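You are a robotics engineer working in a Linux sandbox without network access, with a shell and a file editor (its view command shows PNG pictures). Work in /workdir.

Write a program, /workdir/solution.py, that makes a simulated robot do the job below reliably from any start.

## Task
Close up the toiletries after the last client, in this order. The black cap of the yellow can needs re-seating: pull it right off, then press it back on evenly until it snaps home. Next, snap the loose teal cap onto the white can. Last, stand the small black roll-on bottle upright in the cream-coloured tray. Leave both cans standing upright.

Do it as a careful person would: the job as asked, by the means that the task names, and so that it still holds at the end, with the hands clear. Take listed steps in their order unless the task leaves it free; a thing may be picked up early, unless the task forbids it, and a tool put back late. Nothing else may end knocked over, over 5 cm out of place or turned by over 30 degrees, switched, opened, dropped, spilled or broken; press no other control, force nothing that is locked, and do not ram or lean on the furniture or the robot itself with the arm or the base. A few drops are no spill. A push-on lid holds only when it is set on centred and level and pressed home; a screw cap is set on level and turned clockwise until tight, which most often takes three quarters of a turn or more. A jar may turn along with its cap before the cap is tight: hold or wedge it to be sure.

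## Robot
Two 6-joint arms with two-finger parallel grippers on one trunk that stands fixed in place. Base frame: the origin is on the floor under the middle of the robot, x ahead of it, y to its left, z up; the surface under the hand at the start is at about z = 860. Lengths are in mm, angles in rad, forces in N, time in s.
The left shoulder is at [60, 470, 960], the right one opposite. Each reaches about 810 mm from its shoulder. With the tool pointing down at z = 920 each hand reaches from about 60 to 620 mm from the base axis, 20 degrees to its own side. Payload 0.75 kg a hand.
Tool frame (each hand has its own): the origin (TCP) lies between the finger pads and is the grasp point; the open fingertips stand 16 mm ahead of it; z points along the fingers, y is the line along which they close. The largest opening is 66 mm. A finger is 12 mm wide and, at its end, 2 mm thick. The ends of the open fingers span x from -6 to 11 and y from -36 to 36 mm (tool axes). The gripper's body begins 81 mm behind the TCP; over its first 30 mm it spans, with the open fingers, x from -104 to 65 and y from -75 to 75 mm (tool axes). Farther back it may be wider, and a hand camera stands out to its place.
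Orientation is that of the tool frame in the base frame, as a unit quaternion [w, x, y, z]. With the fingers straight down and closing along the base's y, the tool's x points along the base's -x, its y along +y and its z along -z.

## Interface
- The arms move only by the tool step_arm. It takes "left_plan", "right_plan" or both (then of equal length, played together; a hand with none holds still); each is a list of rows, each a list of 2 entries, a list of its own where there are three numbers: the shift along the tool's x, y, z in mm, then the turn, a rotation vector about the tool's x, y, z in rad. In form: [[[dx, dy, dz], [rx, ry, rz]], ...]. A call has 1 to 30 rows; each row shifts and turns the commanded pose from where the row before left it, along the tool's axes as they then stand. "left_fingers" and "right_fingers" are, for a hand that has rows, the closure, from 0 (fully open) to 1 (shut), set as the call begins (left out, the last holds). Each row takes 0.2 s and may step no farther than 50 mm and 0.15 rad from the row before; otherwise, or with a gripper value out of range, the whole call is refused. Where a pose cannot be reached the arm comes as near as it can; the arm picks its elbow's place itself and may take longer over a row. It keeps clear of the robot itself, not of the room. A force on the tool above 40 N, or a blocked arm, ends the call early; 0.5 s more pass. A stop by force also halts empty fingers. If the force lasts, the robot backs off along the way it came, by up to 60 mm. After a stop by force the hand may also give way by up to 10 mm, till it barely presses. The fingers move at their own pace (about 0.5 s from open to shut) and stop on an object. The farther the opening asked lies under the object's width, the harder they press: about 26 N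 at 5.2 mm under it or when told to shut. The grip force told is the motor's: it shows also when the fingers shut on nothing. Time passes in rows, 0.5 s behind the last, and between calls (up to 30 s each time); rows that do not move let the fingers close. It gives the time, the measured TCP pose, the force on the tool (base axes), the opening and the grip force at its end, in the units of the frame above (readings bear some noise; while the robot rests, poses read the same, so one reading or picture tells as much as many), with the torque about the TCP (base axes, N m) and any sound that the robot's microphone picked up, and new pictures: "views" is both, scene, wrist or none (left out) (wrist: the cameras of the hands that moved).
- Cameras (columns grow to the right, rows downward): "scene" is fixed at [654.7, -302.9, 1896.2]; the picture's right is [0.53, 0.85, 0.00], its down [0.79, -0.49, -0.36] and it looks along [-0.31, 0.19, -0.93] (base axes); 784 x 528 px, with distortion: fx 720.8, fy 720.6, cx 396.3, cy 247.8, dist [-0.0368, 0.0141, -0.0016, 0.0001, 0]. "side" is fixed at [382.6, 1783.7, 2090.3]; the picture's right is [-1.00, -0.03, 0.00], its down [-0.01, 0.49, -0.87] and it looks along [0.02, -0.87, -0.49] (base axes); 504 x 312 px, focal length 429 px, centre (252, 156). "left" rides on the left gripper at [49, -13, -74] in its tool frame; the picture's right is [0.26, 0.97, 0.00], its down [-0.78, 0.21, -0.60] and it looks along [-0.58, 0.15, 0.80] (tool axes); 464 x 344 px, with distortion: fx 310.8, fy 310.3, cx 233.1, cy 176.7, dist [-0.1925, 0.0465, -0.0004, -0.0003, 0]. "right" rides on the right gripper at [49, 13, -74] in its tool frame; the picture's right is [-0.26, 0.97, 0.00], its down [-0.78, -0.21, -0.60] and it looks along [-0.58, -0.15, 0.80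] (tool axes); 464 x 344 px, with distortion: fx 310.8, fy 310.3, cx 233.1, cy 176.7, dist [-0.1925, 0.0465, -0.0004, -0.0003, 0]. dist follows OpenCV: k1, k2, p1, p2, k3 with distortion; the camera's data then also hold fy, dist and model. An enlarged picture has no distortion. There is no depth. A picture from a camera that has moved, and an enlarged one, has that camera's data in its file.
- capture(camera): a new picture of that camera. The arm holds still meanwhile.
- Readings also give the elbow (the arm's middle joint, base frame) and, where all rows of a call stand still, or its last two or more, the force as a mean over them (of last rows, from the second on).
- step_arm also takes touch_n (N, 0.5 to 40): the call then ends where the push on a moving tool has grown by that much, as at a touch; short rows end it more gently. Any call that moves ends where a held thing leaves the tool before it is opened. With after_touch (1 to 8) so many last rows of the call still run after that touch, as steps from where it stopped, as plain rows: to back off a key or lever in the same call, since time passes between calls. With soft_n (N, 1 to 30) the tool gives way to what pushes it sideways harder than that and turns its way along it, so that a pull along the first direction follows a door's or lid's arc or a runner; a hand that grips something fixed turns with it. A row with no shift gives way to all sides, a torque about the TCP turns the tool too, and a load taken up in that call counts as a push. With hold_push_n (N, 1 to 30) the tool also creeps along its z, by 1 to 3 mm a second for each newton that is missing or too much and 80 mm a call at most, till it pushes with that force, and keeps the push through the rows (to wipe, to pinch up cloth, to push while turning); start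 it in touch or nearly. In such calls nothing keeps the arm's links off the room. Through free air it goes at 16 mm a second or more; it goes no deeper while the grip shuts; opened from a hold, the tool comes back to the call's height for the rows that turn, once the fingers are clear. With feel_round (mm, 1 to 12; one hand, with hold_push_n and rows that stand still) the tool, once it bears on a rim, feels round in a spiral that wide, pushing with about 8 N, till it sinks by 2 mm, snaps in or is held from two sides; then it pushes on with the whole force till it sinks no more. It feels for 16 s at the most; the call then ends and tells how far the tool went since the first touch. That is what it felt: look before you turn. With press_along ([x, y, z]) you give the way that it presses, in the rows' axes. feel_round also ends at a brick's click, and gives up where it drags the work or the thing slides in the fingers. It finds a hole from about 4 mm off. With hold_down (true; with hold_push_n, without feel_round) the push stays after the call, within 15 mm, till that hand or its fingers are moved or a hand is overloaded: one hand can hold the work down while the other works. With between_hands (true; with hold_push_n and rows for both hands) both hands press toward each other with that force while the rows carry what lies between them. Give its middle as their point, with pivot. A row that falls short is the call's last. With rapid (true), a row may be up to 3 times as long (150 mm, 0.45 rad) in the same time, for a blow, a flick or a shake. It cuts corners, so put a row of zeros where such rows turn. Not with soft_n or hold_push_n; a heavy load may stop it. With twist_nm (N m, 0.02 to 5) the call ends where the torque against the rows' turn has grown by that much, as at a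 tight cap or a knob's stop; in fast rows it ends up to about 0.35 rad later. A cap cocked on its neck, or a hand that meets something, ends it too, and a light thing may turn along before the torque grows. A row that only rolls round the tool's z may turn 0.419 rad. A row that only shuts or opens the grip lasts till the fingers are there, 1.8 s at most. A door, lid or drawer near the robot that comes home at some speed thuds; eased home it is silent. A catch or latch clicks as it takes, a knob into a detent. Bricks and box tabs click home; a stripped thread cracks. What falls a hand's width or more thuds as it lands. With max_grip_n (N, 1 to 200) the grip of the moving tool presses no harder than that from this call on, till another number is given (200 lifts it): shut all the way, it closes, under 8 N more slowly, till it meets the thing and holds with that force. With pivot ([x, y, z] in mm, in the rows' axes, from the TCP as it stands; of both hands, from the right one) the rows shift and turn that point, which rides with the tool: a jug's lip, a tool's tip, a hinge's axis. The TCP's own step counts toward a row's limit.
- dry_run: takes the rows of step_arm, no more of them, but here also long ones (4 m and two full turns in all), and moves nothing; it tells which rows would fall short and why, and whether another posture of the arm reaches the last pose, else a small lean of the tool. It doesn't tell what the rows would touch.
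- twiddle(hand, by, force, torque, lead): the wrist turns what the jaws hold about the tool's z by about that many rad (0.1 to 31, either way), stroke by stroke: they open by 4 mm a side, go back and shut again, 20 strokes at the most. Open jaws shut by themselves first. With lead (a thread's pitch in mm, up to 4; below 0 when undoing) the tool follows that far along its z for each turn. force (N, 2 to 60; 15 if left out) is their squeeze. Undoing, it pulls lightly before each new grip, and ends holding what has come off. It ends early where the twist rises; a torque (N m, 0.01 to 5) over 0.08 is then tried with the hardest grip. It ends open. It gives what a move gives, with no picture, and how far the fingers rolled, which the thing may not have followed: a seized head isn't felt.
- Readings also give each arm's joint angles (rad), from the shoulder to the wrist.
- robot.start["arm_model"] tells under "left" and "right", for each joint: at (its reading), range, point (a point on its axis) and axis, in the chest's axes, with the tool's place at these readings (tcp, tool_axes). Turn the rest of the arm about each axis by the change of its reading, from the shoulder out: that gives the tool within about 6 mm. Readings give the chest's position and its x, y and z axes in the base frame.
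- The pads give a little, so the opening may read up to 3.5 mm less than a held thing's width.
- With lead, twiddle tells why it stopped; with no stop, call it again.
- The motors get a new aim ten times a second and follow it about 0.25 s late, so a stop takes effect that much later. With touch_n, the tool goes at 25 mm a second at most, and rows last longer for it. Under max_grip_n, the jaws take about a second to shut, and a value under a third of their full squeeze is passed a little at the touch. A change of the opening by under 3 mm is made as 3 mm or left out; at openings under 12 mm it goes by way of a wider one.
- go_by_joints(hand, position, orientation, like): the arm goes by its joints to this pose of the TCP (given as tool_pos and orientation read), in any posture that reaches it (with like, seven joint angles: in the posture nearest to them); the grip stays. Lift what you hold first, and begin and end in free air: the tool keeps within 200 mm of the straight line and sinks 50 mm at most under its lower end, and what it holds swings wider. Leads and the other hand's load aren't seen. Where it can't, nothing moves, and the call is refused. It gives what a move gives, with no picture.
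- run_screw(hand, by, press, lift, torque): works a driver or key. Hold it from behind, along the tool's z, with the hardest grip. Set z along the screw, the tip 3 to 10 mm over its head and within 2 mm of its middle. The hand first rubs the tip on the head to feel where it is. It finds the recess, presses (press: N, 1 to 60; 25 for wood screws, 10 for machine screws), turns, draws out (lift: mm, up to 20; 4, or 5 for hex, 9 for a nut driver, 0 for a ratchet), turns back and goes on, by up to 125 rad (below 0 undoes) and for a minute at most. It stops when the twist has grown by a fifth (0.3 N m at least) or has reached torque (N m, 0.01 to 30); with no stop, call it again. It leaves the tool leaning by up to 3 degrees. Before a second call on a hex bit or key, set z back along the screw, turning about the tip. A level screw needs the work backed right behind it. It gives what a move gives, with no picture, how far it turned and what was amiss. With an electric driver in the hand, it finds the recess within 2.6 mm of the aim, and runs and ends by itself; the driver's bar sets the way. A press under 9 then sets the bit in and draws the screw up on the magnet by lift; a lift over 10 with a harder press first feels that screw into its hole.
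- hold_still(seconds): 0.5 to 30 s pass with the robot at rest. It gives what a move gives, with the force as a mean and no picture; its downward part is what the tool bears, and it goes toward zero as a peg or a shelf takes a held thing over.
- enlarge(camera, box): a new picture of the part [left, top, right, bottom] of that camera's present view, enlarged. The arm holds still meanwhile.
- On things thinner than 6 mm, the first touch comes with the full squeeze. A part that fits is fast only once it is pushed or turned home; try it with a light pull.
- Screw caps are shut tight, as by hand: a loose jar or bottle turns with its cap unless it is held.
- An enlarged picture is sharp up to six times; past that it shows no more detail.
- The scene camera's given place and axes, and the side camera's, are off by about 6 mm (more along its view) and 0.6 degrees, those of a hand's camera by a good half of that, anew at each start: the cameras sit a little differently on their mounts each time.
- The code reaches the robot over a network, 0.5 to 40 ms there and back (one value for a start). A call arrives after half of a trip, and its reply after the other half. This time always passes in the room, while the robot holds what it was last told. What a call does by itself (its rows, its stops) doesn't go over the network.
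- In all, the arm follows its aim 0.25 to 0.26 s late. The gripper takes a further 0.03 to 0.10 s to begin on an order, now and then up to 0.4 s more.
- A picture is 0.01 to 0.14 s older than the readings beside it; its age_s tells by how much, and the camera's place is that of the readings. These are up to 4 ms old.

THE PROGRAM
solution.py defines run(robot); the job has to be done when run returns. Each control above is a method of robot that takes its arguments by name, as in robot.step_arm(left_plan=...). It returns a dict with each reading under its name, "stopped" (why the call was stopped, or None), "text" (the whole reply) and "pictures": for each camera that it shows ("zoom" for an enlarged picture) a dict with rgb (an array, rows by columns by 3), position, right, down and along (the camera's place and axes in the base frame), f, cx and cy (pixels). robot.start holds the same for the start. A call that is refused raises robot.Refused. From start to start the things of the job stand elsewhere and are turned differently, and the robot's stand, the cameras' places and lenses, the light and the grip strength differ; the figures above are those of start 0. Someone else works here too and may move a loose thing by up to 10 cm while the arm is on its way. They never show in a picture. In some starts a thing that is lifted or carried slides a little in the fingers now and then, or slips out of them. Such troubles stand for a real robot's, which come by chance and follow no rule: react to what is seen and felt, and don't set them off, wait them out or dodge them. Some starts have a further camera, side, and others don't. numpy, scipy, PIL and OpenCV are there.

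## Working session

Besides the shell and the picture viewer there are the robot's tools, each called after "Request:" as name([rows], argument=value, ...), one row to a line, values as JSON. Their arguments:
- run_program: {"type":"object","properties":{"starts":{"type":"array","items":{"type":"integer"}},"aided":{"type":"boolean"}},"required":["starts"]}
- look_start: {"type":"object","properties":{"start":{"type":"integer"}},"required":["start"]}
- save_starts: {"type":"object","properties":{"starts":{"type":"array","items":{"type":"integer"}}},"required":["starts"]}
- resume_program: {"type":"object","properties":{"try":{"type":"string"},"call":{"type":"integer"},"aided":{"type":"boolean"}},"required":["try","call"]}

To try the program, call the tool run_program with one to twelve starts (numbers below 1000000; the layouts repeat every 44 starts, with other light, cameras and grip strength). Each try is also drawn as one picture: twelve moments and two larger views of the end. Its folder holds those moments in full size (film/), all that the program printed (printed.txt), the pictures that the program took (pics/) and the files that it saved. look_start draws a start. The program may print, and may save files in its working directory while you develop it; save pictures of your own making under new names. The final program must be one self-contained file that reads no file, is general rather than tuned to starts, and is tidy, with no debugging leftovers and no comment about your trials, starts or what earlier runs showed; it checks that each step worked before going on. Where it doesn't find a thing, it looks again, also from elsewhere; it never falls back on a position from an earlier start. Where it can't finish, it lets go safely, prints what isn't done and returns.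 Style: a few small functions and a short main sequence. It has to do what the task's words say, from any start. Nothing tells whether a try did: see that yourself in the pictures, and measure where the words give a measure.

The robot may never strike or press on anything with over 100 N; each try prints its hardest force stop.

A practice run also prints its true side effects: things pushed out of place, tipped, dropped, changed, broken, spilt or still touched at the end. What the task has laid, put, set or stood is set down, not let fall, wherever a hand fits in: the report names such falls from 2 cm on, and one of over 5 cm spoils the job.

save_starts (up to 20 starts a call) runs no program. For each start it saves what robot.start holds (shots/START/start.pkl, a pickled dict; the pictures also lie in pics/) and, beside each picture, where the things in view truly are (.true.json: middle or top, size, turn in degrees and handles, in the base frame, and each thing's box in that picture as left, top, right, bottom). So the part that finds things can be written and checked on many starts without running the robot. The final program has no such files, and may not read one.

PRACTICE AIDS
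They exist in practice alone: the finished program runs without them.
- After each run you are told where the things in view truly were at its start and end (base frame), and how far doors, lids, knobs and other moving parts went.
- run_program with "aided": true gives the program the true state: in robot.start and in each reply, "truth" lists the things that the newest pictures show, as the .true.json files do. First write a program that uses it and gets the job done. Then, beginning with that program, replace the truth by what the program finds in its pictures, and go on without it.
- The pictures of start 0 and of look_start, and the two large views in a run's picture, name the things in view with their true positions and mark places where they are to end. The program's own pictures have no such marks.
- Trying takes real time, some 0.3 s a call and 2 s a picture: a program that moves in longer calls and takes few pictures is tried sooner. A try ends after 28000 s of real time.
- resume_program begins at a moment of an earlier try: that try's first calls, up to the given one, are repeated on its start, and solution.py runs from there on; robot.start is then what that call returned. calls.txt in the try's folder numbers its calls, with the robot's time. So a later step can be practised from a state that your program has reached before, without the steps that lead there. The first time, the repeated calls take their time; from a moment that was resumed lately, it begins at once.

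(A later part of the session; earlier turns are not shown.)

```bash
cd /workdir; cat dev/src/a_geo.py dev/src/b_vis.py
```

```text
"""Re-seat the yellow can's cap, cap the white can, stand the roll-on bottle in the tray.

Lengths are in mm. Things are found by matching their outlines and colours: roughly in the
scene camera, then closely in the camera of the hand that is about to touch them.
"""
from collections import Counter, namedtuple
from functools import cache
from itertools import product

import cv2
import numpy as np
from scipy.spatial.transform import Rotation

DEG = np.pi / 180
UP = np.array([0.0, 0.0, 1.0])
LEVEL = np.eye(3)[:2]
WORKTOP = 860


# ---------------------------------------------------------------- geometry

def unit(v):
    return v / np.maximum(np.linalg.norm(v, axis=-1, keepdims=True), 1e-9)


def turn(vector):
    return cv2.Rodrigues(np.array(vector, float))[0]


def turn_vector(R):
    return Rotation.from_matrix(R).as_rotvec()


def turn_between(a, b):
    normal = np.cross(a, b)
    return turn(unit(normal) * np.arctan2(np.linalg.norm(normal), a @ b))


def heading(yaw):
    return np.array([np.cos(yaw), np.sin(yaw), 0.0])


def aim(yaw, pitch):
    """Tool axes for fingers that point along yaw and dip by pitch, with the camera underneath."""
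    return turn(UP * yaw) @ turn([0, np.pi / 2 + pitch, 0])


# ---------------------------------------------------------------- the things

# A colour is (mean, spread) of log brightness, red-green and yellow-blue, against the room's beige.
BLACK = (-1.5, -0.03, -0.15), (0.4, 0.2, 0.25)
YELLOW = (-0.45, 0.18, 0.6), (0.5, 0.15, 0.25)
WHITE = (-0.1, -0.03, -0.1), (0.5, 0.15, 0.22)
STEEL = (-0.64, 0.07, 0.07), (0.25, 0.1, 0.15)
TEAL = (-0.6, -0.55, -0.32), (0.5, 0.2, 0.2)
GREY = (-0.45, -0.09, -0.13), (0.35, 0.1, 0.15)
CREAM = (0, 0.06, 0.27), (0.45, 0.16, 0.22)

# A round thing, from its foot up: radius, height, colour of the band above, whether the ring shows.
Thing = namedtuple('Thing', 'name rings')
SEAT = 151.8  # the height of a seated cap's rim on its can
DOME = ((25, 149.6, STEEL, True), (13.6, 164.1, None, False), (6.9, 164.1, WHITE, False), (6.9, 180, WHITE, False))


def cap_rings(colour, z=0):
    return (26, z, colour, True), (26, z + 39.7, colour, False), (20.9, z + 47.5, colour, False)


YELLOW_CAN = Thing('yellow can', ((25, 0, YELLOW, False), (25, 149.6, None, True)) + cap_rings(BLACK, SEAT))
YELLOW_OPEN = Thing('yellow can', ((25, 0, YELLOW, False),) + DOME)
WHITE_CAN = Thing('white can', ((25, 0, WHITE, False), (25, 149.6, None, True)) + cap_rings(TEAL, SEAT))
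WHITE_OPEN = Thing('white can', ((25, 0, WHITE, False),) + DOME)
BLACK_CAP = Thing('black cap', cap_rings(BLACK))
TEAL_CAP = Thing('teal cap', cap_rings(TEAL))
ROLL_ON = Thing('roll-on', ((21, 4.4, None, False), (21, 59.5, BLACK, False), (12.2, 71.5, GREY, True),
                            (12.2, 87.2, GREY, False), (11.3, 88, GREY, False)))
TRAY = Thing('tray', ())
YELLOW_SET, WHITE_SET = (YELLOW_CAN, YELLOW_OPEN, BLACK_CAP), (WHITE_CAN, WHITE_OPEN, TEAL_CAP)

# Where a thing was seen, and how well. The axis of the tray is the direction of its short side.
Sight = namedtuple('Sight', 'score thing foot axis')
SURE = 0.42  # the score of a close look that can be trusted


def model(thing, foot, axis, eye, gap=2.5):
    """What an eye sees of a thing: outline points, their tangents, and points by colour."""
    if thing is TRAY:
        return tray_model(foot, axis)
    height = (eye - foot) @ axis
    toward = eye - foot - height * axis
    far = max(np.linalg.norm(toward), 1e-6)
    frame = np.array([toward / far, np.cross(axis, toward / far), axis])
    rz = np.array([ring[:2] for ring in thing.rings], float)
    rz = np.vstack([[0, rz[0, 1]], rz, [0, rz[-1, 1]]])
    slope = unit(np.diff(rz, axis=0))

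    def ring(r, z, phi):
        return np.stack(np.broadcast_arrays(r * np.cos(phi), r * np.sin(phi), z), -1).reshape(-1, 3)

    def facing(k, phi):
        return slope[k, 1] * (far * np.cos(phi) - rz[k, 0]) - slope[k, 0] * (height - rz[k, 1])

    def in_sight(points):
        ray = unit([far, 0, height] - points)
        probe = points[:, None] + ray[:, None] * np.geomspace(2, 120, 10)[:, None]
        radius = np.interp(probe[..., 2], rz[1:-1, 1] + 1e-6 * np.arange(len(rz) - 2), rz[1:-1, 0], 0, 0)
        return (np.hypot(probe[..., 0], probe[..., 1]) > radius - 0.3).all(1)

    points, tangents, patches = [], [], []
    for k, (r, z, colour, shows) in enumerate(thing.rings, 1):
        phi = np.linspace(-np.pi, np.pi, int(2 * np.pi * r / gap), endpoint=False)
        below, above = facing(k - 1, phi) > 0, facing(k, phi) > 0
        phi = phi[(below | above) if shows else (below ^ above)]
        points.append(ring(r, z, phi))
        tangents.append(ring(1, 0, phi + np.pi / 2))
        cos = (r + slope[k, 0] * (height - z) / slope[k, 1]) / far if slope[k, 1] > 0.2 else 1
        for side in (np.arccos(cos), -np.arccos(cos)) if abs(cos) < 1 else ():
            band = np.linspace(rz[k], rz[k + 1], max(4, int(np.linalg.norm(rz[k + 1] - rz[k]) / gap)))[1:-1]
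            points.append(ring(band[:, 0], band[:, 1], side))
            tangents.append(ring(slope[k, 0], slope[k, 1], np.full(len(band), side)))
        if colour:
            phi = np.linspace(-np.pi, np.pi, 12, endpoint=False)
            band = np.linspace(rz[k], rz[k + 1], 5)[1:-1]
            skin = ring(band[:, :1], band[:, 1:], phi[facing(k, phi) > 0.2 * np.hypot(far, height - z)])
            patches.append((colour, foot + skin[in_sight(skin)] @ frame))
    points, tangents = np.vstack(points), np.vstack(tangents)
    keep = in_sight(points) & (np.linalg.norm(np.cross(tangents, unit([far, 0, height] - points)), axis=1) > 0.25)
    return foot + points[keep] @ frame, tangents[keep] @ frame, patches


def tray_model(foot, axis):
    """Both edges of the tray's rim, and its floor."""
    axes = np.array([axis, np.cross(UP, axis), UP])
    along = np.linspace(-0.85, 0.85, 9)[:, None]
    points, tangents = [], []
    for half, k, sign in product(((85, 100), (79, 94)), (0, 1), (1, -1)):
        points.append(UP * 45 + sign * half[k] * axes[k] + along * half[1 - k] * axes[1 - k])
        tangents.append(np.tile(axes[1 - k], (len(along), 1)))
    floor = np.array(list(product((-45, 0, 45), (-55, 0, 55), (4,)))) @ axes
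    return foot + np.vstack(points), np.vstack(tangents), [(CREAM, foot + floor)]


# ---------------------------------------------------------------- seeing

class View:
    """A picture with its camera; free marks the pixels that the robot does not cover."""
    PAD = 250

    def __init__(self, picture, beige=None):
        self.picture = picture
        self.eye = np.array(picture['position'], float)
        self.axes = np.array([picture[k] for k in ('right', 'down', 'along')], float)
        light = np.log(cv2.GaussianBlur(picture['rgb'].astype(np.float32), (0, 0), 0.7) + 25)
        tone = light @ np.float32([[1 / 3, 1.5, 0.75], [1 / 3, -1.5, 0.75], [1 / 3, 0, -1.5]])
        self.beige = np.median(tone[tone[..., 0] >= np.median(tone[..., 0])], axis=0) if beige is None else beige
        self.tone = tone - self.beige
        self.free = np.pad(np.ones(np.array(tone.shape[:2]) - 6, np.uint8), 3)
        self.maps = {}

    def project(self, points):
        c = self.picture
        d = (points - self.eye) @ self.axes.T
        xy = d[..., :2] / np.maximum(d[..., 2:], 1)
        k1, k2 = c.get('dist', (0, 0))[:2]
        r2 = np.minimum((xy ** 2).sum(-1, keepdims=True), 2)
        return xy * (1 + k1 * r2 + k2 * r2 ** 2) * [c['f'], c.get('fy', c['f'])] + [c['cx'], c['cy']]

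    def outline(self, points, tangents):
        uv = self.project(points)
        return uv, unit(self.project(points + 0.1 * tangents) - uv)[:, ::-1] * [1, -1]

    def hide(self, points):
        hull = cv2.convexHull(self.project(points).clip(-3000, 3000).astype(np.int32))
        cv2.polylines(cv2.fillConvexPoly(self.free, hull, 0), [hull], True, 0, 4)
        self.maps = {}

    def shows(self, uv):
        u, v = np.moveaxis(np.rint(uv).astype(int), -1, 0)
        return self.free[v.clip(0, len(self.free) - 1), u.clip(0, self.free.shape[1] - 1)] > 0

    def sample(self, uv):
        return cv2.remap(self.tone, uv.astype(np.float32), None, cv2.INTER_LINEAR, borderMode=cv2.BORDER_REPLICATE)

    def edge_map(self, direction):
        """How clearly each pixel is an edge that faces this way, counted in twelfths of a half turn."""
        if direction not in self.maps:
            gx, gy = (cv2.Sobel(self.tone, cv2.CV_32F, dx, 1 - dx) / 8 for dx in (1, 0))
            c, s = np.float32(heading(direction * np.pi / 12)[:2])
            step = (np.linalg.norm(gx * c + gy * s, axis=2) - 2 * np.linalg.norm(gy * c - gx * s, axis=2)).clip(0)
            self.maps[direction] = np.pad(cv2.GaussianBlur(step / (step + 0.03), (0, 0), 1.3) * self.free, self.PAD)
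        return self.maps[direction]

    def colour_map(self, colour):
        if colour not in self.maps:
            misfit = (((self.tone - np.float32(colour[0])) / np.float32(colour[1])) ** 2).sum(2)
            self.maps[colour] = np.pad(np.exp(-misfit / 4) * self.free, self.PAD)
        return self.maps[colour]

    def sweep(self, points, tangents, patches, reach):
        """How well a model's edges and colours agree with the picture, for each shift of it in pixels."""
        def total(maps, uv):
            corner = np.rint(uv).astype(int) + self.PAD - reach
            side = 2 * reach + 1
            return sum((m[v:v + side, u:u + side] for m, (u, v) in zip(maps, corner)
                        if 0 <= u <= m.shape[1] - side and 0 <= v <= m.shape[0] - side), np.zeros((side, side), 'f'))
        uv, normal = self.outline(points, tangents)
        bins = np.rint(np.arctan2(normal[:, 1], normal[:, 0]) / np.pi * 12).astype(int) % 12
        edges = total(map(self.edge_map, bins), uv) / max(1, len(uv))
        colours = sum(total([self.colour_map(c)] * len(p), self.project(p)) for c, p in patches)
        return edges, colours / max(1, sum(len(p) for _, p in patches))

    def steps(self, uv, normal, reach):
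        """Offset and strength of the edges that cross each point's normal."""
        offset = np.arange(-reach - 1, reach + 1.01, 0.5)
        line = uv[:, None] + offset[:, None] * normal[:, None]
        tone = sum(self.sample(line + k * normal[:, None, ::-1] * [1, -1]) for k in (-1.5, 0, 1.5)) / 3
        step = np.linalg.norm(tone[:, 2:] - tone[:, :-2], axis=2)
        a, b, c = step[:, :-2], step[:, 1:-1], step[:, 2:]
        peak = (b > a) & (b >= c) & self.shows(line[:, 2:-2])
        return offset[2:-2] + 0.25 * (a - c) / np.minimum(a - 2 * b + c, -1e-9), peak * b / (b + 0.03)


def slide(view, sight, span, ways, gap=4):
    """Shift a sight by up to span along two ways, to where the picture agrees best with it."""
    shape = model(sight.thing, sight.foot, sight.axis, view.eye, gap)
    if len(shape[0]) < 15:
        return sight._replace(score=0)
    middle = shape[0][np.linalg.norm(view.project(shape[0]) - view.project(view.eye + view.axes[2]), axis=1).argmin()]
    reach = min(int(span * view.picture['f'] / np.linalg.norm(middle - view.eye)) + 2, 110)
    edges, colours = view.sweep(*shape, reach)
    score = edges * (colours + 0.2)
    row, column = np.unravel_index(score.argmax(), score.shape)
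    pixels = view.project(middle + ways) - view.project(middle)
    move = np.linalg.lstsq(pixels.T, [column - reach, row - reach], rcond=None)[0] @ ways
    return sight._replace(score=float(score[row, column]), foot=sight.foot + move)


def ranked(sights):
    return sorted(sights, key=lambda sight: -sight.score)


def apart(sight, other):
    return np.linalg.norm(sight.foot - other.foot) if other else np.inf


def lies(sight):
    return sight.thing is not TRAY and sight.axis[2] < 0.8


def scan(view, thing, lying=False):
    """The likeliest places on the whole counter for a thing: standing, or else lying flat or propped up."""
    z, axes = WORKTOP, [heading(yaw * DEG) for yaw in range(0, 180, 5)] if thing is TRAY else [UP]
    if lying:
        z, axes = z + thing.rings[0][0], [unit(heading(yaw * DEG) + rise * UP) for yaw in range(0, 360, 10) for rise in (0, 0.5)]
    cells = [np.array([x, y, z], float) for x in range(260, 780, 100) for y in range(-650, 500, 100)]
    rough = [slide(view, Sight(0, thing, foot, axis), 70, LEVEL) for foot in cells if view.shows(view.project(foot)) for axis in axes]
    fine = ranked(slide(view, sight, 8, LEVEL) for sight in ranked(rough)[:20 + len(axes)])
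    return [sight for k, sight in enumerate(fine) if all(apart(sight, better) > 20 for better in fine[:k])][:3]


def refine(view, sight, sway):
    """Pull a sight onto the nearest edges; sway is about how far its axis may be off."""
    thing, foot, axis = sight[1:]
    tilts = np.linalg.svd(axis[None])[2][1:]
    prior = np.diag([15.0 ** -2] * 3 + [sway ** -2] * 2)
    for reach in (8, 6, 4, 3, 2, 2):
        points, tangents, _ = model(thing, foot, axis, view.eye)
        uv, normal = view.outline(points, tangents)
        seen = view.shows(uv)
        if seen.sum() < 15:
            return sight._replace(score=0)
        points, uv, normal = points[seen], uv[seen], normal[seen]
        offset, strength = view.steps(uv, normal, reach + 2)
        middle = foot + axis * ((points - foot) @ axis).mean()
        moves = [*np.eye(3), *(np.cross(tilt, points - middle) for tilt in tilts)]
        J = np.stack([((view.project(points + 1e-4 * m) - uv) * normal).sum(1) * 1e4 for m in moves], 1)
        change, undo = np.zeros(5), np.r_[0, 0, 0, tilts @ np.cross(axis, sight.axis)]
        for spread in reach / np.array([1.5, 2.2, 3]):
            weight = strength ** 2 * np.exp(-0.5 * ((offset - (J @ change)[:, None]) / spread) ** 2) / 4
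            pick = np.arange(len(uv)), weight.argmax(1)
            change = np.linalg.solve((J.T * weight[pick]) @ J + prior, J.T @ (weight * offset)[pick] + prior @ undo)
        R = turn(change[3:] @ tilts)
        foot, axis = middle + change[:3] + R @ (foot - middle), R @ axis
    agreement = strength[pick] * np.exp(-0.5 * (offset[pick] - J @ change) ** 2)
    points, tangents, patches = model(thing, foot, axis, view.eye)
    edges = view.sweep(points, tangents, patches, 0)[0].item() * len(points)
    return Sight(float(agreement.sum() + 2 * edges) / (len(uv) + 6) / 3, thing, foot, axis)


def guesses(view, sight, span, sway):
    """For each distance from the camera, the place and lean of a thing that match best."""
    top = sight.thing.rings[-1][1] - 25
    centre = sight.foot + top * sight.axis
    ray = unit(centre - view.eye)
    axes = [turn(ray * roll) @ sight.axis for roll in np.arange(-5, 6) * 0.035 if abs(roll) <= 1.5 * sway]
    return [ranked(slide(view, sight._replace(foot=centre + ray * depth - top * axis, axis=axis), span, view.axes[:2], 2.5)
                   for axis in axes)[0] for depth in np.linspace(-span, span, 2 * int(span / 5) + 3)]


def locate(view, sight, span, sway):
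    """Find a thing in a close view, within span of where it is expected and about sway of its lean."""
    rough = guesses(view, sight, span, sway)
    if span > 15:  # a long shift changes the outline, so search afresh round the best guess and round the expected place
        for foot in (ranked(rough)[0].foot, sight.foot):
            rough += guesses(view, sight._replace(foot=foot), 15, sway)
    return ranked(refine(view, guess, sway) for guess in rough)[0]
```

```bash
cd /workdir; cat dev/src/c_arm.py dev/src/d_plan.py
```

```text
# ---------------------------------------------------------------- the arms

SHOULDER = {'left': np.array([60.0, 470, 960]), 'right': np.array([60.0, -470, 960])}
OTHER = {'left': 'right', 'right': 'left'}
UPPER_ARM, FOREARM, HAND = np.array([60.0, 0, 300]), 300.0, 199.3
SPAN = np.linalg.norm(UPPER_ARM) + FOREARM
LOW, HIGH = np.array([[-3.05, -1.81, 0.04, -3.05, -1.83, -3.05], [3.05, 1.22, 3.1, 3.05, 2.19, 3.05]])
STIFFNESS = np.array([60, 230, 230, 78, 45, 10]) * 1000.0  # N mm / rad
LAG = np.array([-3, -2, -2, -3, -2, -3]) / 1000  # rad that a rising joint trails its command
# The open hand as boxes (lowest and highest corner, tool axes), from the fingertips back to the wrist.
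BOXES = np.array([[[-8, -38, 0], [11, 38, 16]], [[-16, -55, -22], [15, 55, 0]], [[-30, -75, -81], [16, 75, -22]],
                  [[30, -35, -81], [60, 35, -67]], [[-45, -75, -125], [65, 75, -81]], [[-104, -28, -135], [-45, 28, -81]],
                  [[-45, -45, -230], [45, 45, -125]]])
# Edges of a finger that its camera sees, and a hull round the finger; y counts from the pad.
FINGER_EDGES = (((10.2, 0.3, 16.4), (-1.5, 0.3, 16.4), 6), ((-1.5, 0.3, 16.4), (-18.1, 4.9, -29.3), 30),
                ((13.5, 16, -12.2), (8.3, 4.3, 14), 20))
FINGER_HULL = np.array([(11, -0.7, 17), (-2.5, -0.7, 17), (-26, 5.5, -48), (-10, 40, -35), (15, 22, -22), (9, 3, 17)])
STILL = [[0, 0, 0], [0, 0, 0]]


class Trouble(Exception):
    """Something did not go as it should."""


class Halted(Trouble):
    """A move was cut short."""


def mirror(hand):
    return np.array([-1, 1, 1, -1, 1, -1]) if hand == 'left' else np.ones(6)


def forward(hand, q):
    """The tool's pose at these joint angles."""
    q = q * mirror(hand)
    R = turn(UP * q[0]) @ turn([0, q[1], 0])
    elbow = SHOULDER[hand] + R @ UPPER_ARM
    R = R @ turn([0, q[2] - np.pi / 2, 0])
    wrist = elbow + FOREARM * R[:, 0]
    R = R @ turn([q[3], 0, 0]) @ turn([0, q[4], 0]) @ turn([q[5], 0, 0])
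    return wrist + HAND * R[:, 0], R @ turn([0, np.pi / 2, 0])


def wrist_at(hand, pose):
    """The wrist's place, from the shoulder."""
    return pose[0] - HAND * pose[1][:, 2] - SHOULDER[hand]


def inverse(hand, pose, near=None):
    """Joint angles for a pose; out of reach, those of the stretched arm.

    The wrist is set nearest to near, or else by the tool's pitch alone, so that it never flips with a load.
    """
    wrist = wrist_at(hand, pose)
    far, upper = np.clip(np.linalg.norm(wrist), 20, SPAN - 0.2), SPAN - FOREARM
    yaw, rise = np.arctan2(wrist[1], wrist[0]), np.arctan2(wrist[2], np.hypot(*wrist[:2]))
    lean = np.arctan2(*UPPER_ARM[::-2]) - rise - np.arccos((upper ** 2 + far ** 2 - FOREARM ** 2) / (2 * upper * far))
    dip = np.arccos((FOREARM ** 2 + far ** 2 - upper ** 2) / (2 * FOREARM * far)) - rise
    M = aim(yaw, dip - np.pi / 2).T @ pose[1] @ turn([0, -np.pi / 2, 0])
    both = [mirror(hand) * [yaw, lean, dip - lean + np.pi / 2, np.arctan2(s * M[1, 0], -s * M[2, 0]),
                            s * np.arccos(np.clip(M[0, 0], -1, 1)), np.arctan2(s * M[0, 1], s * M[0, 2])] for s in (1, -1)]
    return both[int(pose[1][2, 2] > -0.4)] if near is None else min(both, key=lambda q: np.abs(q - near)[3:].sum())


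def spare_reach(hand, pose):
    return SPAN - np.linalg.norm(wrist_at(hand, pose))


def bearing(hand, point):
    return np.arctan2(*(point - SHOULDER[hand])[1::-1])


def between(start, goal, step=15, angle=0.08):
    """Poses along the straight way from start to goal, start left out."""
    shift, twist = goal[0] - start[0], turn_vector(start[1].T @ goal[1])
    count = int(max(np.linalg.norm(shift) / step, np.linalg.norm(twist) / angle)) + 1
    return [(start[0] + shift * t, start[1] @ turn(twist * t)) for t in np.arange(1, count + 1) / count]


def moved(pose, shift):
    return pose[0] + shift, pose[1]


def raised(sight, height):
    return sight._replace(foot=sight.foot + height * sight.axis)


def to_tool(pose, sight):
    return sight._replace(foot=pose[1].T @ (sight.foot - pose[0]), axis=pose[1].T @ sight.axis)


def to_base(pose, sight):
    return sight._replace(foot=pose[0] + pose[1] @ sight.foot, axis=pose[1] @ sight.axis)


class Arm:
    """One arm. Its joints are soft and stick, so each command is set off by the lag that it will have."""

    def __init__(self, robot, hand):
        self.robot, self.hand, self.heard = robot, hand, set()
        self.load, self.origin, self.aloft, self.engaged = None, None, False, False
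        self.read(robot.start)
        self.command, self.lag = self.pose, LAG
        picture = robot.start['pictures'][hand]
        view = View(picture)
        self.beige, self.axes = view.beige, view.axes @ self.pose[1]
        self.eye = self.pose[1].T @ (view.eye - self.pose[0]) - self.finger_offset(view)

    def read(self, reply):
        w, x, y, z = reply[self.hand + '_orientation']
        self.pose = np.array(reply[self.hand + '_tool_pos']), Rotation.from_quat([x, y, z, w]).as_matrix()
        self.q = inverse(self.hand, self.pose, np.delete(reply[self.hand + '_joint angles'], 2))
        self.width = reply[self.hand + '_gripper_width']
        self.heard |= {sound for sound in ('pop', 'snap') if sound in reply['text']}
        if 'snap' in reply['text']:
            self.aloft = False

    def on_finger(self, points, side):
        return self.pose[0] + (points + [0, self.width / 2, 0]) * [1, side, 1] @ self.pose[1].T

    def finger_offset(self, view):
        """How far the fingers lie from where the camera's given mount puts them, in tool axes."""
        points, tangents = [], []
        for side, (a, b, count) in product((1, -1), FINGER_EDGES):
            points.append(self.on_finger(np.linspace(a, b, count + 2)[1:-1], side))
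            tangents.append(np.gradient(points[-1], axis=0) * side)
        uv, normal = view.outline(np.vstack(points), np.vstack(tangents))
        points, normal, offset = np.vstack(points)[view.shows(uv)], normal[view.shows(uv)], np.zeros(3)
        for span, width in ((10, 3), (1.5, 1)):
            trials = offset + span * np.mgrid[-1:1.01:0.1, -1:1.01:0.1, -1:1.01:0.2].reshape(3, -1).T
            uv = view.project(points + (trials @ self.pose[1].T)[:, None])
            contrast = view.sample(uv + width * normal) - view.sample(uv - width * normal)
            offset = trials[np.abs(np.tanh(contrast[..., 0]).mean(1)).argmax()]
        return offset

    def look(self):
        p, R = self.pose
        picture = self.robot.capture(camera=self.hand)['pictures'][self.hand]
        right, down, along = self.axes @ R.T
        view = View(dict(picture, position=p + R @ self.eye, right=right, down=down, along=along), self.beige)
        hull = np.linspace(FINGER_HULL, np.roll(FINGER_HULL, -1, 0), 10).reshape(-1, 3)
        for side in (1, -1):
            view.hide(self.on_finger(hull, side))
        return view

    def band(self, q):
        """How far each joint's command must turn back before the joint follows."""
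        radius = np.linalg.norm((forward(self.hand, q)[0] - SHOULDER[self.hand])[:2])
        return np.array([6, 0.075 * radius + 1, 16, 6, 12, 6]) / 1000

    def lag_at(self, q):
        """What the joints will trail by when they come to q; one that stays keeps what it has."""
        band, now = self.band(q), self.q - inverse(self.hand, self.command, self.q)
        return np.where(np.abs(q - self.q) > 0.0015, self.lag + band * (q < self.q), now.clip(self.lag, self.lag + band))

    def rows(self, poses):
        rows = []
        for goal in poses:
            for p, R in between(self.command, goal, 45, 0.14):
                p0, R0 = self.command
                rows.append([(R0.T @ (p - p0)).tolist(), turn_vector(R0.T @ R).tolist()])
                self.command = p, R
        return rows

    def jump(self, pose):
        """Go by the joints, through free air."""
        q, self.lag = inverse(self.hand, pose), LAG
        q = np.clip(q - self.lag_at(q), LOW, HIGH)
        p, R = forward(self.hand, q)
        x, y, z, w = Rotation.from_matrix(R).as_quat().tolist()
        try:
            reply = self.robot.go_by_joints(hand=self.hand, position=p.tolist(), orientation=[w, x, y, z],
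                                            like=np.insert(q, 2, 0).tolist())
        except self.robot.Refused:
            steps = int(np.abs(q - self.q).max() / 0.1) + 2
            return play({self: [forward(self.hand, q) for q in np.linspace(self.q, q, steps)[1:]]})
        self.command = p, R
        take_in(reply, [self])
        if self.pose[0][2] > pose[0][2] + 30:
            raise Halted('the hand has come down on something')

    def glide(self, pose, step=15, free=True):
        """Go straight; in free air, learn from what is left over."""
        path, q = [], self.q
        for waypoint in between(self.pose, pose, max(step, np.linalg.norm(pose[0] - self.pose[0]) / 20)):
            q = inverse(self.hand, waypoint, q)
            path.append(q)
        lag, moving = self.lag_at(q), np.abs(q - self.q) > 0.0015
        play({self: [forward(self.hand, np.clip(q - lag, LOW, HIGH)) for q in path]})
        if free:
            self.lag = np.clip(self.lag + 0.8 * moving * (self.q - q), -0.03, 0.03)

    def settle(self, pose, within=2.0):
        for _ in range(3):
            self.glide(pose)
            if np.linalg.norm(self.pose[0] - pose[0]) < within:
                break

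    def straining(self, q, force):
        """The command under which the tool, stuck at q, bears on something with this force."""
        here = forward(self.hand, q)[0]
        J = np.array([forward(self.hand, q + dq)[0] - here for dq in 1e-5 * np.eye(6)]) * 1e5
        wind_up = J @ force / STIFFNESS
        lag = self.lag + self.band(q) * (1 - np.tanh(wind_up / 0.003)) / 2
        return forward(self.hand, np.clip(q + wind_up - lag, LOW, HIGH))

    def fingers(self, closure):
        take_in(self.robot.step_arm(**{self.hand + '_plan': [STILL] * 4, self.hand + '_fingers': closure}), [self])


def take_in(reply, arms):
    """Update arms from a reply; a lost load or a stop is trouble."""
    cut_short = reply['stopped'] or ('short by' in reply['text'] and 'a pose was out of reach')
    for arm in arms:
        arm.read(reply)
        if cut_short:
            arm.command = arm.pose
    for arm in arms:
        if arm.load and (arm.width < 2 * arm.load.thing.rings[0][0] - 12 or 'left the tool' in reply['text']):
            name, arm.load = arm.load.thing.name, None
            raise Trouble(f'the {name} slipped in the fingers')
    if cut_short:
        raise Halted(cut_short)


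def play(paths):
    """Command each arm through its poses, all in one call."""
    plans = {arm.hand + '_plan': arm.rows(poses) for arm, poses in paths.items()}
    count = max(map(len, plans.values()))
    plans = {name: rows + [STILL] * (count - len(rows)) for name, rows in plans.items()}
    for first in range(0, count, 30):
        take_in(next(iter(paths)).robot.step_arm(**{name: rows[first:first + 30] for name, rows in plans.items()}), paths)


# ---------------------------------------------------------------- planning

# The fingers hold a thing this high above its foot; they point along yaw and dip by pitch.
Grip = namedtuple('Grip', 'height yaw pitch')
ENOUGH = 30  # a margin beyond which more is no better

# Ways to hold a thing, as (cost, height, pitch).
CAN_STYLES = [(abs(pitch - 12) / 6 + (height - 100) / 12, height, pitch * DEG) for height in (100, 120) for pitch in (0, 6, 12, 18)]
CAP_STYLES = [(max(42 - pitch, (pitch - 42) / 2) / 2, 25, pitch * DEG) for pitch in (30, 34, 38, 42, 48, 54)]
BOTTLE_STYLES = [(abs(pitch - 65) / 8, 42, pitch * DEG) for pitch in range(40, 91, 10)]


def choose(options, margins):
    """Of (cost, option) pairs the one whose least margin, less its cost, is greatest, with that value."""
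    best = -np.inf, None
    for cost, option in sorted(options, key=lambda pair: pair[0]):
        value = ENOUGH - cost
        if value <= best[0]:
            break
        for margin in margins(option):
            value = min(value, margin - cost)
            if value <= best[0]:
                break
        else:
            best = value, option
    return best


def jointly(*values):
    """The value of a plan with two parts: mostly that of the worse."""
    return min(values) + 0.3 * (max(values) - ENOUGH)


def surface(sight):
    if sight.thing is TRAY:
        return tray_model(sight.foot, sight.axis)[0]
    r, z = np.array([ring[:2] for ring in sight.thing.rings], float).T
    heights, phi = np.linspace(0, z[-1], int(z[-1] / 20) + 2)[:, None], np.arange(10) * np.pi / 5
    r = np.interp(heights, z, r)
    points = np.stack(np.broadcast_arrays(r * np.cos(phi), r * np.sin(phi), heights), -1).reshape(-1, 3)
    return sight.foot + points @ turn_between(UP, sight.axis).T


def obstacles_in(layout, *but):
    """Points on the other things, and on a fence beyond the last of them that stands for the wall."""
    names = [sight.thing.name for sight in but if sight]
    wall = min([-640, *(sight.foot[1] - 120 for sight in layout.values())])
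    fence = list(product(range(200, 700, 40), [wall], range(880, 1100, 40)))
    return np.vstack([fence, *(surface(sight) for name, sight in layout.items() if name not in names)])


def room(pose, obstacles, load=None):
    """The margin that a hand, with its load, has from the obstacles and the worktop."""
    local = (obstacles - pose[0]) @ pose[1]
    gap = np.linalg.norm(np.maximum(BOXES[:, :1] - local, local - BOXES[:, 1:]).clip(0), axis=2).min()
    if load:
        height = (local - load.foot) @ load.axis
        aside = np.linalg.norm(local - load.foot - height[:, None] * load.axis, axis=1) - load.thing.rings[0][0]
        gap = min(gap, np.hypot(aside.clip(0), np.maximum(-height, height - load.thing.rings[-1][1]).clip(0)).min())
    return 2 * min(gap - 8, pose[0][2] + (BOXES[3:] * pose[1][2]).min(1).sum(1).min() - WORKTOP)


def margins_along(hand, poses, obstacles, load=None):
    """How far these poses stay from both ends of the reach, a straight wrist, the joints' stops and the obstacles."""
    for pose in poses:
        yield spare_reach(hand, pose) - 16
        yield np.hypot(*wrist_at(hand, pose)[:2]) - 140
        q = inverse(hand, pose)
        yield 100 * min(abs(q[4]), (q - LOW).min(), (HIGH - q).min())
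        yield room(pose, obstacles, load)


def hold_pose(sight, grip):
    return sight.foot + grip.height * sight.axis, turn_between(UP, sight.axis) @ aim(grip.yaw, grip.pitch)


def place_pose(load, goal, yaw):
    """The pose, pointing along yaw, that puts a load's foot and axis where the goal's are."""
    R = aim(yaw, np.arctan2(-load.axis[2], -load.axis[0]))
    R = turn_between(R @ load.axis, goal.axis) @ R
    return goal.foot - R @ load.foot, R


def yaw_of(pose):
    return np.arctan2(-pose[1][0, 1], pose[1][1, 1])


def short_of(pose, back, up):
    return moved(pose, up * UP - back * heading(yaw_of(pose)))


def drawn_back(pose):
    return moved(pose, -70 * pose[1][:, 2])


def way_in(hand, pose):
    """Where a hand stops to look on its way to a grip."""
    return [short_of(pose, back, up) for back, up in ((90, 30), (45, 12), (12, 2))]


def way_up(hand, pose):
    return [moved(pose, up * UP) for up in (35, 70)]


def way_down(hand, pose):
    """Where a hand stops to look on its way to a lying thing, and its way up again."""
    return [moved(pose, pose[1] @ [0.2 * back, 0, -back]) for back in (100, 70)] + way_up(hand, pose)


def way_off(hand, pose):
    return way_in(hand, pose) + way_up(hand, pose)


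def way_on(hand, pose):
    """The way to seat a cap begins off to one side, where the cap does not hide the can."""
    R = aim(yaw_of(pose), 44 * DEG)
    return [(pose[0] + R @ [0, -110 if hand == 'left' else 110, -115], R), *way_off(hand, pose)]


def swings(pitch):
    """How far a hand may point aside from straight out of its shoulder, as (cost, angle)."""
    return [(abs(swing) * (0.03 + 0.15 * np.cos(pitch)), swing * DEG) for swing in range(-90, 91, 10)]


def plan_grip(hand, sight, height, pitch, way, obstacles, beside=None):
    """The best way round for a hand at a thing; beside is the yaw of the other hand, if that is there too."""
    def margins(grip):
        if beside is not None:
            yield abs(grip.yaw - beside) / DEG - 60
        pose = hold_pose(sight, grip)
        yield from margins_along(hand, [pose, *way(hand, pose)], obstacles)
        yield room(drawn_back(pose), obstacles)
    if lies(sight):
        return choose([(0, Grip(height, np.arctan2(*sight.axis[1::-1]), pitch))], margins)
    return choose([(cost, Grip(height, bearing(hand, sight.foot) + swing, pitch)) for cost, swing in swings(pitch)], margins)


def plan_best(styles, plan, hands=SHOULDER):
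    """Of what plan gives for each hand and style, as (value, result), the best."""
    plan = cache(plan)
    value, best = choose([(cost, (hand, *style)) for hand in hands for cost, *style in styles], lambda x: [plan(*x)[0]])
    return value, plan(*best)[1]


def plan_transfer(layout, sight, goal, styles, way):
    """A hand and its grips to take a thing and to put it at a goal."""
    def plan(hand, height, pitch):
        first, pick = plan_grip(hand, sight, height, pitch, way_down if lies(sight) else way_in, at_sight)
        second, place = plan_grip(hand, goal, height, pitch, way, at_goal)
        return jointly(first, second), (hand, pick, place)
    at_sight, at_goal = obstacles_in(layout, sight), obstacles_in(layout, sight, goal)
    if lies(sight):  # it is held above its axis, and the fingers may brush the tray's wall beside it
        at_sight = at_sight[np.linalg.norm(at_sight - raised(sight, 40).foot, axis=1) > 85] - 8 * UP
    return plan_best(styles, plan)


def plan_aside(layout, sight, spots, pitches, then=lambda spot: ENOUGH):
    """The best of these spots to put a thing on, with the hand and its grips; then gives the value of what follows."""
    def plan(spot):
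        value, way = plan_transfer(layout, sight, spot, styles, way_up)
        return value, (spot, *way)

    def margins(spot):
        yield np.linalg.norm(obstacles_in(layout, sight) - spot.foot - 45 * UP, axis=1).min() - 50
        yield plan(spot)[0]
        yield then(spot)
    styles = [(0, sight.thing.rings[-1][1] / 2, pitch * DEG) for pitch in pitches]
    return plan(choose([(apart(spot, sight) / 100, spot) for spot in spots], margins)[1])


def plan_righting(layout, sight, origin):
    """Stand a fallen thing up in line with the foremost thing, or failing that first lay it there more handily."""
    def stand(fallen):
        return plan_aside(layout, fallen, [sight._replace(foot=foot, axis=UP) for foot in feet], (30, 34, 38))
    front = min(surface(other)[:, 0].min() for other in (origin, *layout.values()))
    feet = [np.r_[xy, WORKTOP] for xy in (origin.foot[:2], *product((front + 35, front + 75), range(-350, 101, 50)))]
    lying = [sight._replace(foot=foot + sight.thing.rings[0][0] * UP, axis=heading(yaw)) for foot in feet for yaw in (-1.6, 1.6)]
    direct = stand(sight)
    return direct if direct[0] > -3 else plan_aside(layout, sight, lying, range(-30, 31, 10), lambda spot: stand(spot)[0])


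def plan_pull(layout, can):
    """One hand and its grip on a can, and the other hand's grip on the cap."""
    @cache
    def on_cap(hand, beside):
        return plan_best(CAP_STYLES, lambda hand, height, pitch: plan_grip(
            hand, can, SEAT + height - 1, pitch, way_off, obstacles, beside), [hand])

    def plan(hand, height, pitch):
        first, hold = plan_grip(hand, can, height, pitch, way_in, obstacles)
        second, pull = on_cap(OTHER[hand], round(hold.yaw, 1))
        return jointly(min(first + 5, ENOUGH), second), (hand, hold, pull)
    obstacles = obstacles_in(layout, can)
    return plan_best(CAN_STYLES, plan)


def plan_slide(layout, can, goal):
    """A hand and its grips at both ends, to slide a can over the worktop to a goal."""
    def grips(hand, height, pitch, swing):
        return [Grip(height, bearing(hand, end.foot) + swing, pitch) for end in (can, goal)]

    def margins(option):
        hand, (start, end) = option[0], map(hold_pose, (can, goal), grips(*option))
        yield from margins_along(hand, [start, end, *way_in(hand, start), *way_in(hand, end)], obstacles)
        yield from margins_along(hand, between(start, end, 25, 0.2), obstacles, to_tool(start, can))
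    obstacles = obstacles_in(layout, can)
    value, best = choose([(cost + more, (hand, height, pitch, swing)) for hand in SHOULDER
                          for cost, height, pitch in CAN_STYLES for more, swing in swings(pitch)], margins)
    return value, (best[0], *grips(*best))


def cans_in(layout):
    return [sight for sight in layout.values() if sight.thing.name.endswith('can')]


def free_spots(layout, can):
    """Places to slide a can to: short of the worktop's edge, and in front of whatever stands behind the cans."""
    front = min(can.foot[0], 20 + min(sight.foot[0] for sight in layout.values()))
    back = max(sight.foot[0] for sight in cans_in(layout))
    return [can._replace(foot=can.foot + [x, y, 0]) for x in range(0, -241, -30) for y in range(-240, 241, 30)
            if front <= can.foot[0] + x <= back - abs(y) / 2]


def plan_spot(layout, can, plan, spots):
    """Which of these spots a can had best be slid to, going by the value that plan gives a layout; mostly none."""
    def margins(spot):
        sliding = ENOUGH if spot is can else plan_slide(layout, can, spot)[0]
        yield sliding
        yield jointly(sliding, plan({**layout, can.thing.name: spot})[0])
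    return choose([(0, can), *((7 + apart(spot, can) / 45, spot) for spot in spots)], margins)


def plan_move(layout, can, plan):
    """Which can to slide where, before the work on this can; the other one may be in the way."""
    spots = free_spots(layout, can)
    value, spot = plan_spot(layout, can, plan, spots)
    for other in cans_in(layout):
        if value < 10 and other is not can:
            ideal = plan_spot({name: sight for name, sight in layout.items() if sight is not other}, can, plan, spots)[1]
            worth, aside = plan_spot(layout, other, lambda cleared: plan_spot(cleared, can, plan, [ideal]), free_spots(layout, other))
            if worth > value + 1:
                return other, aside
    return can, spot
```

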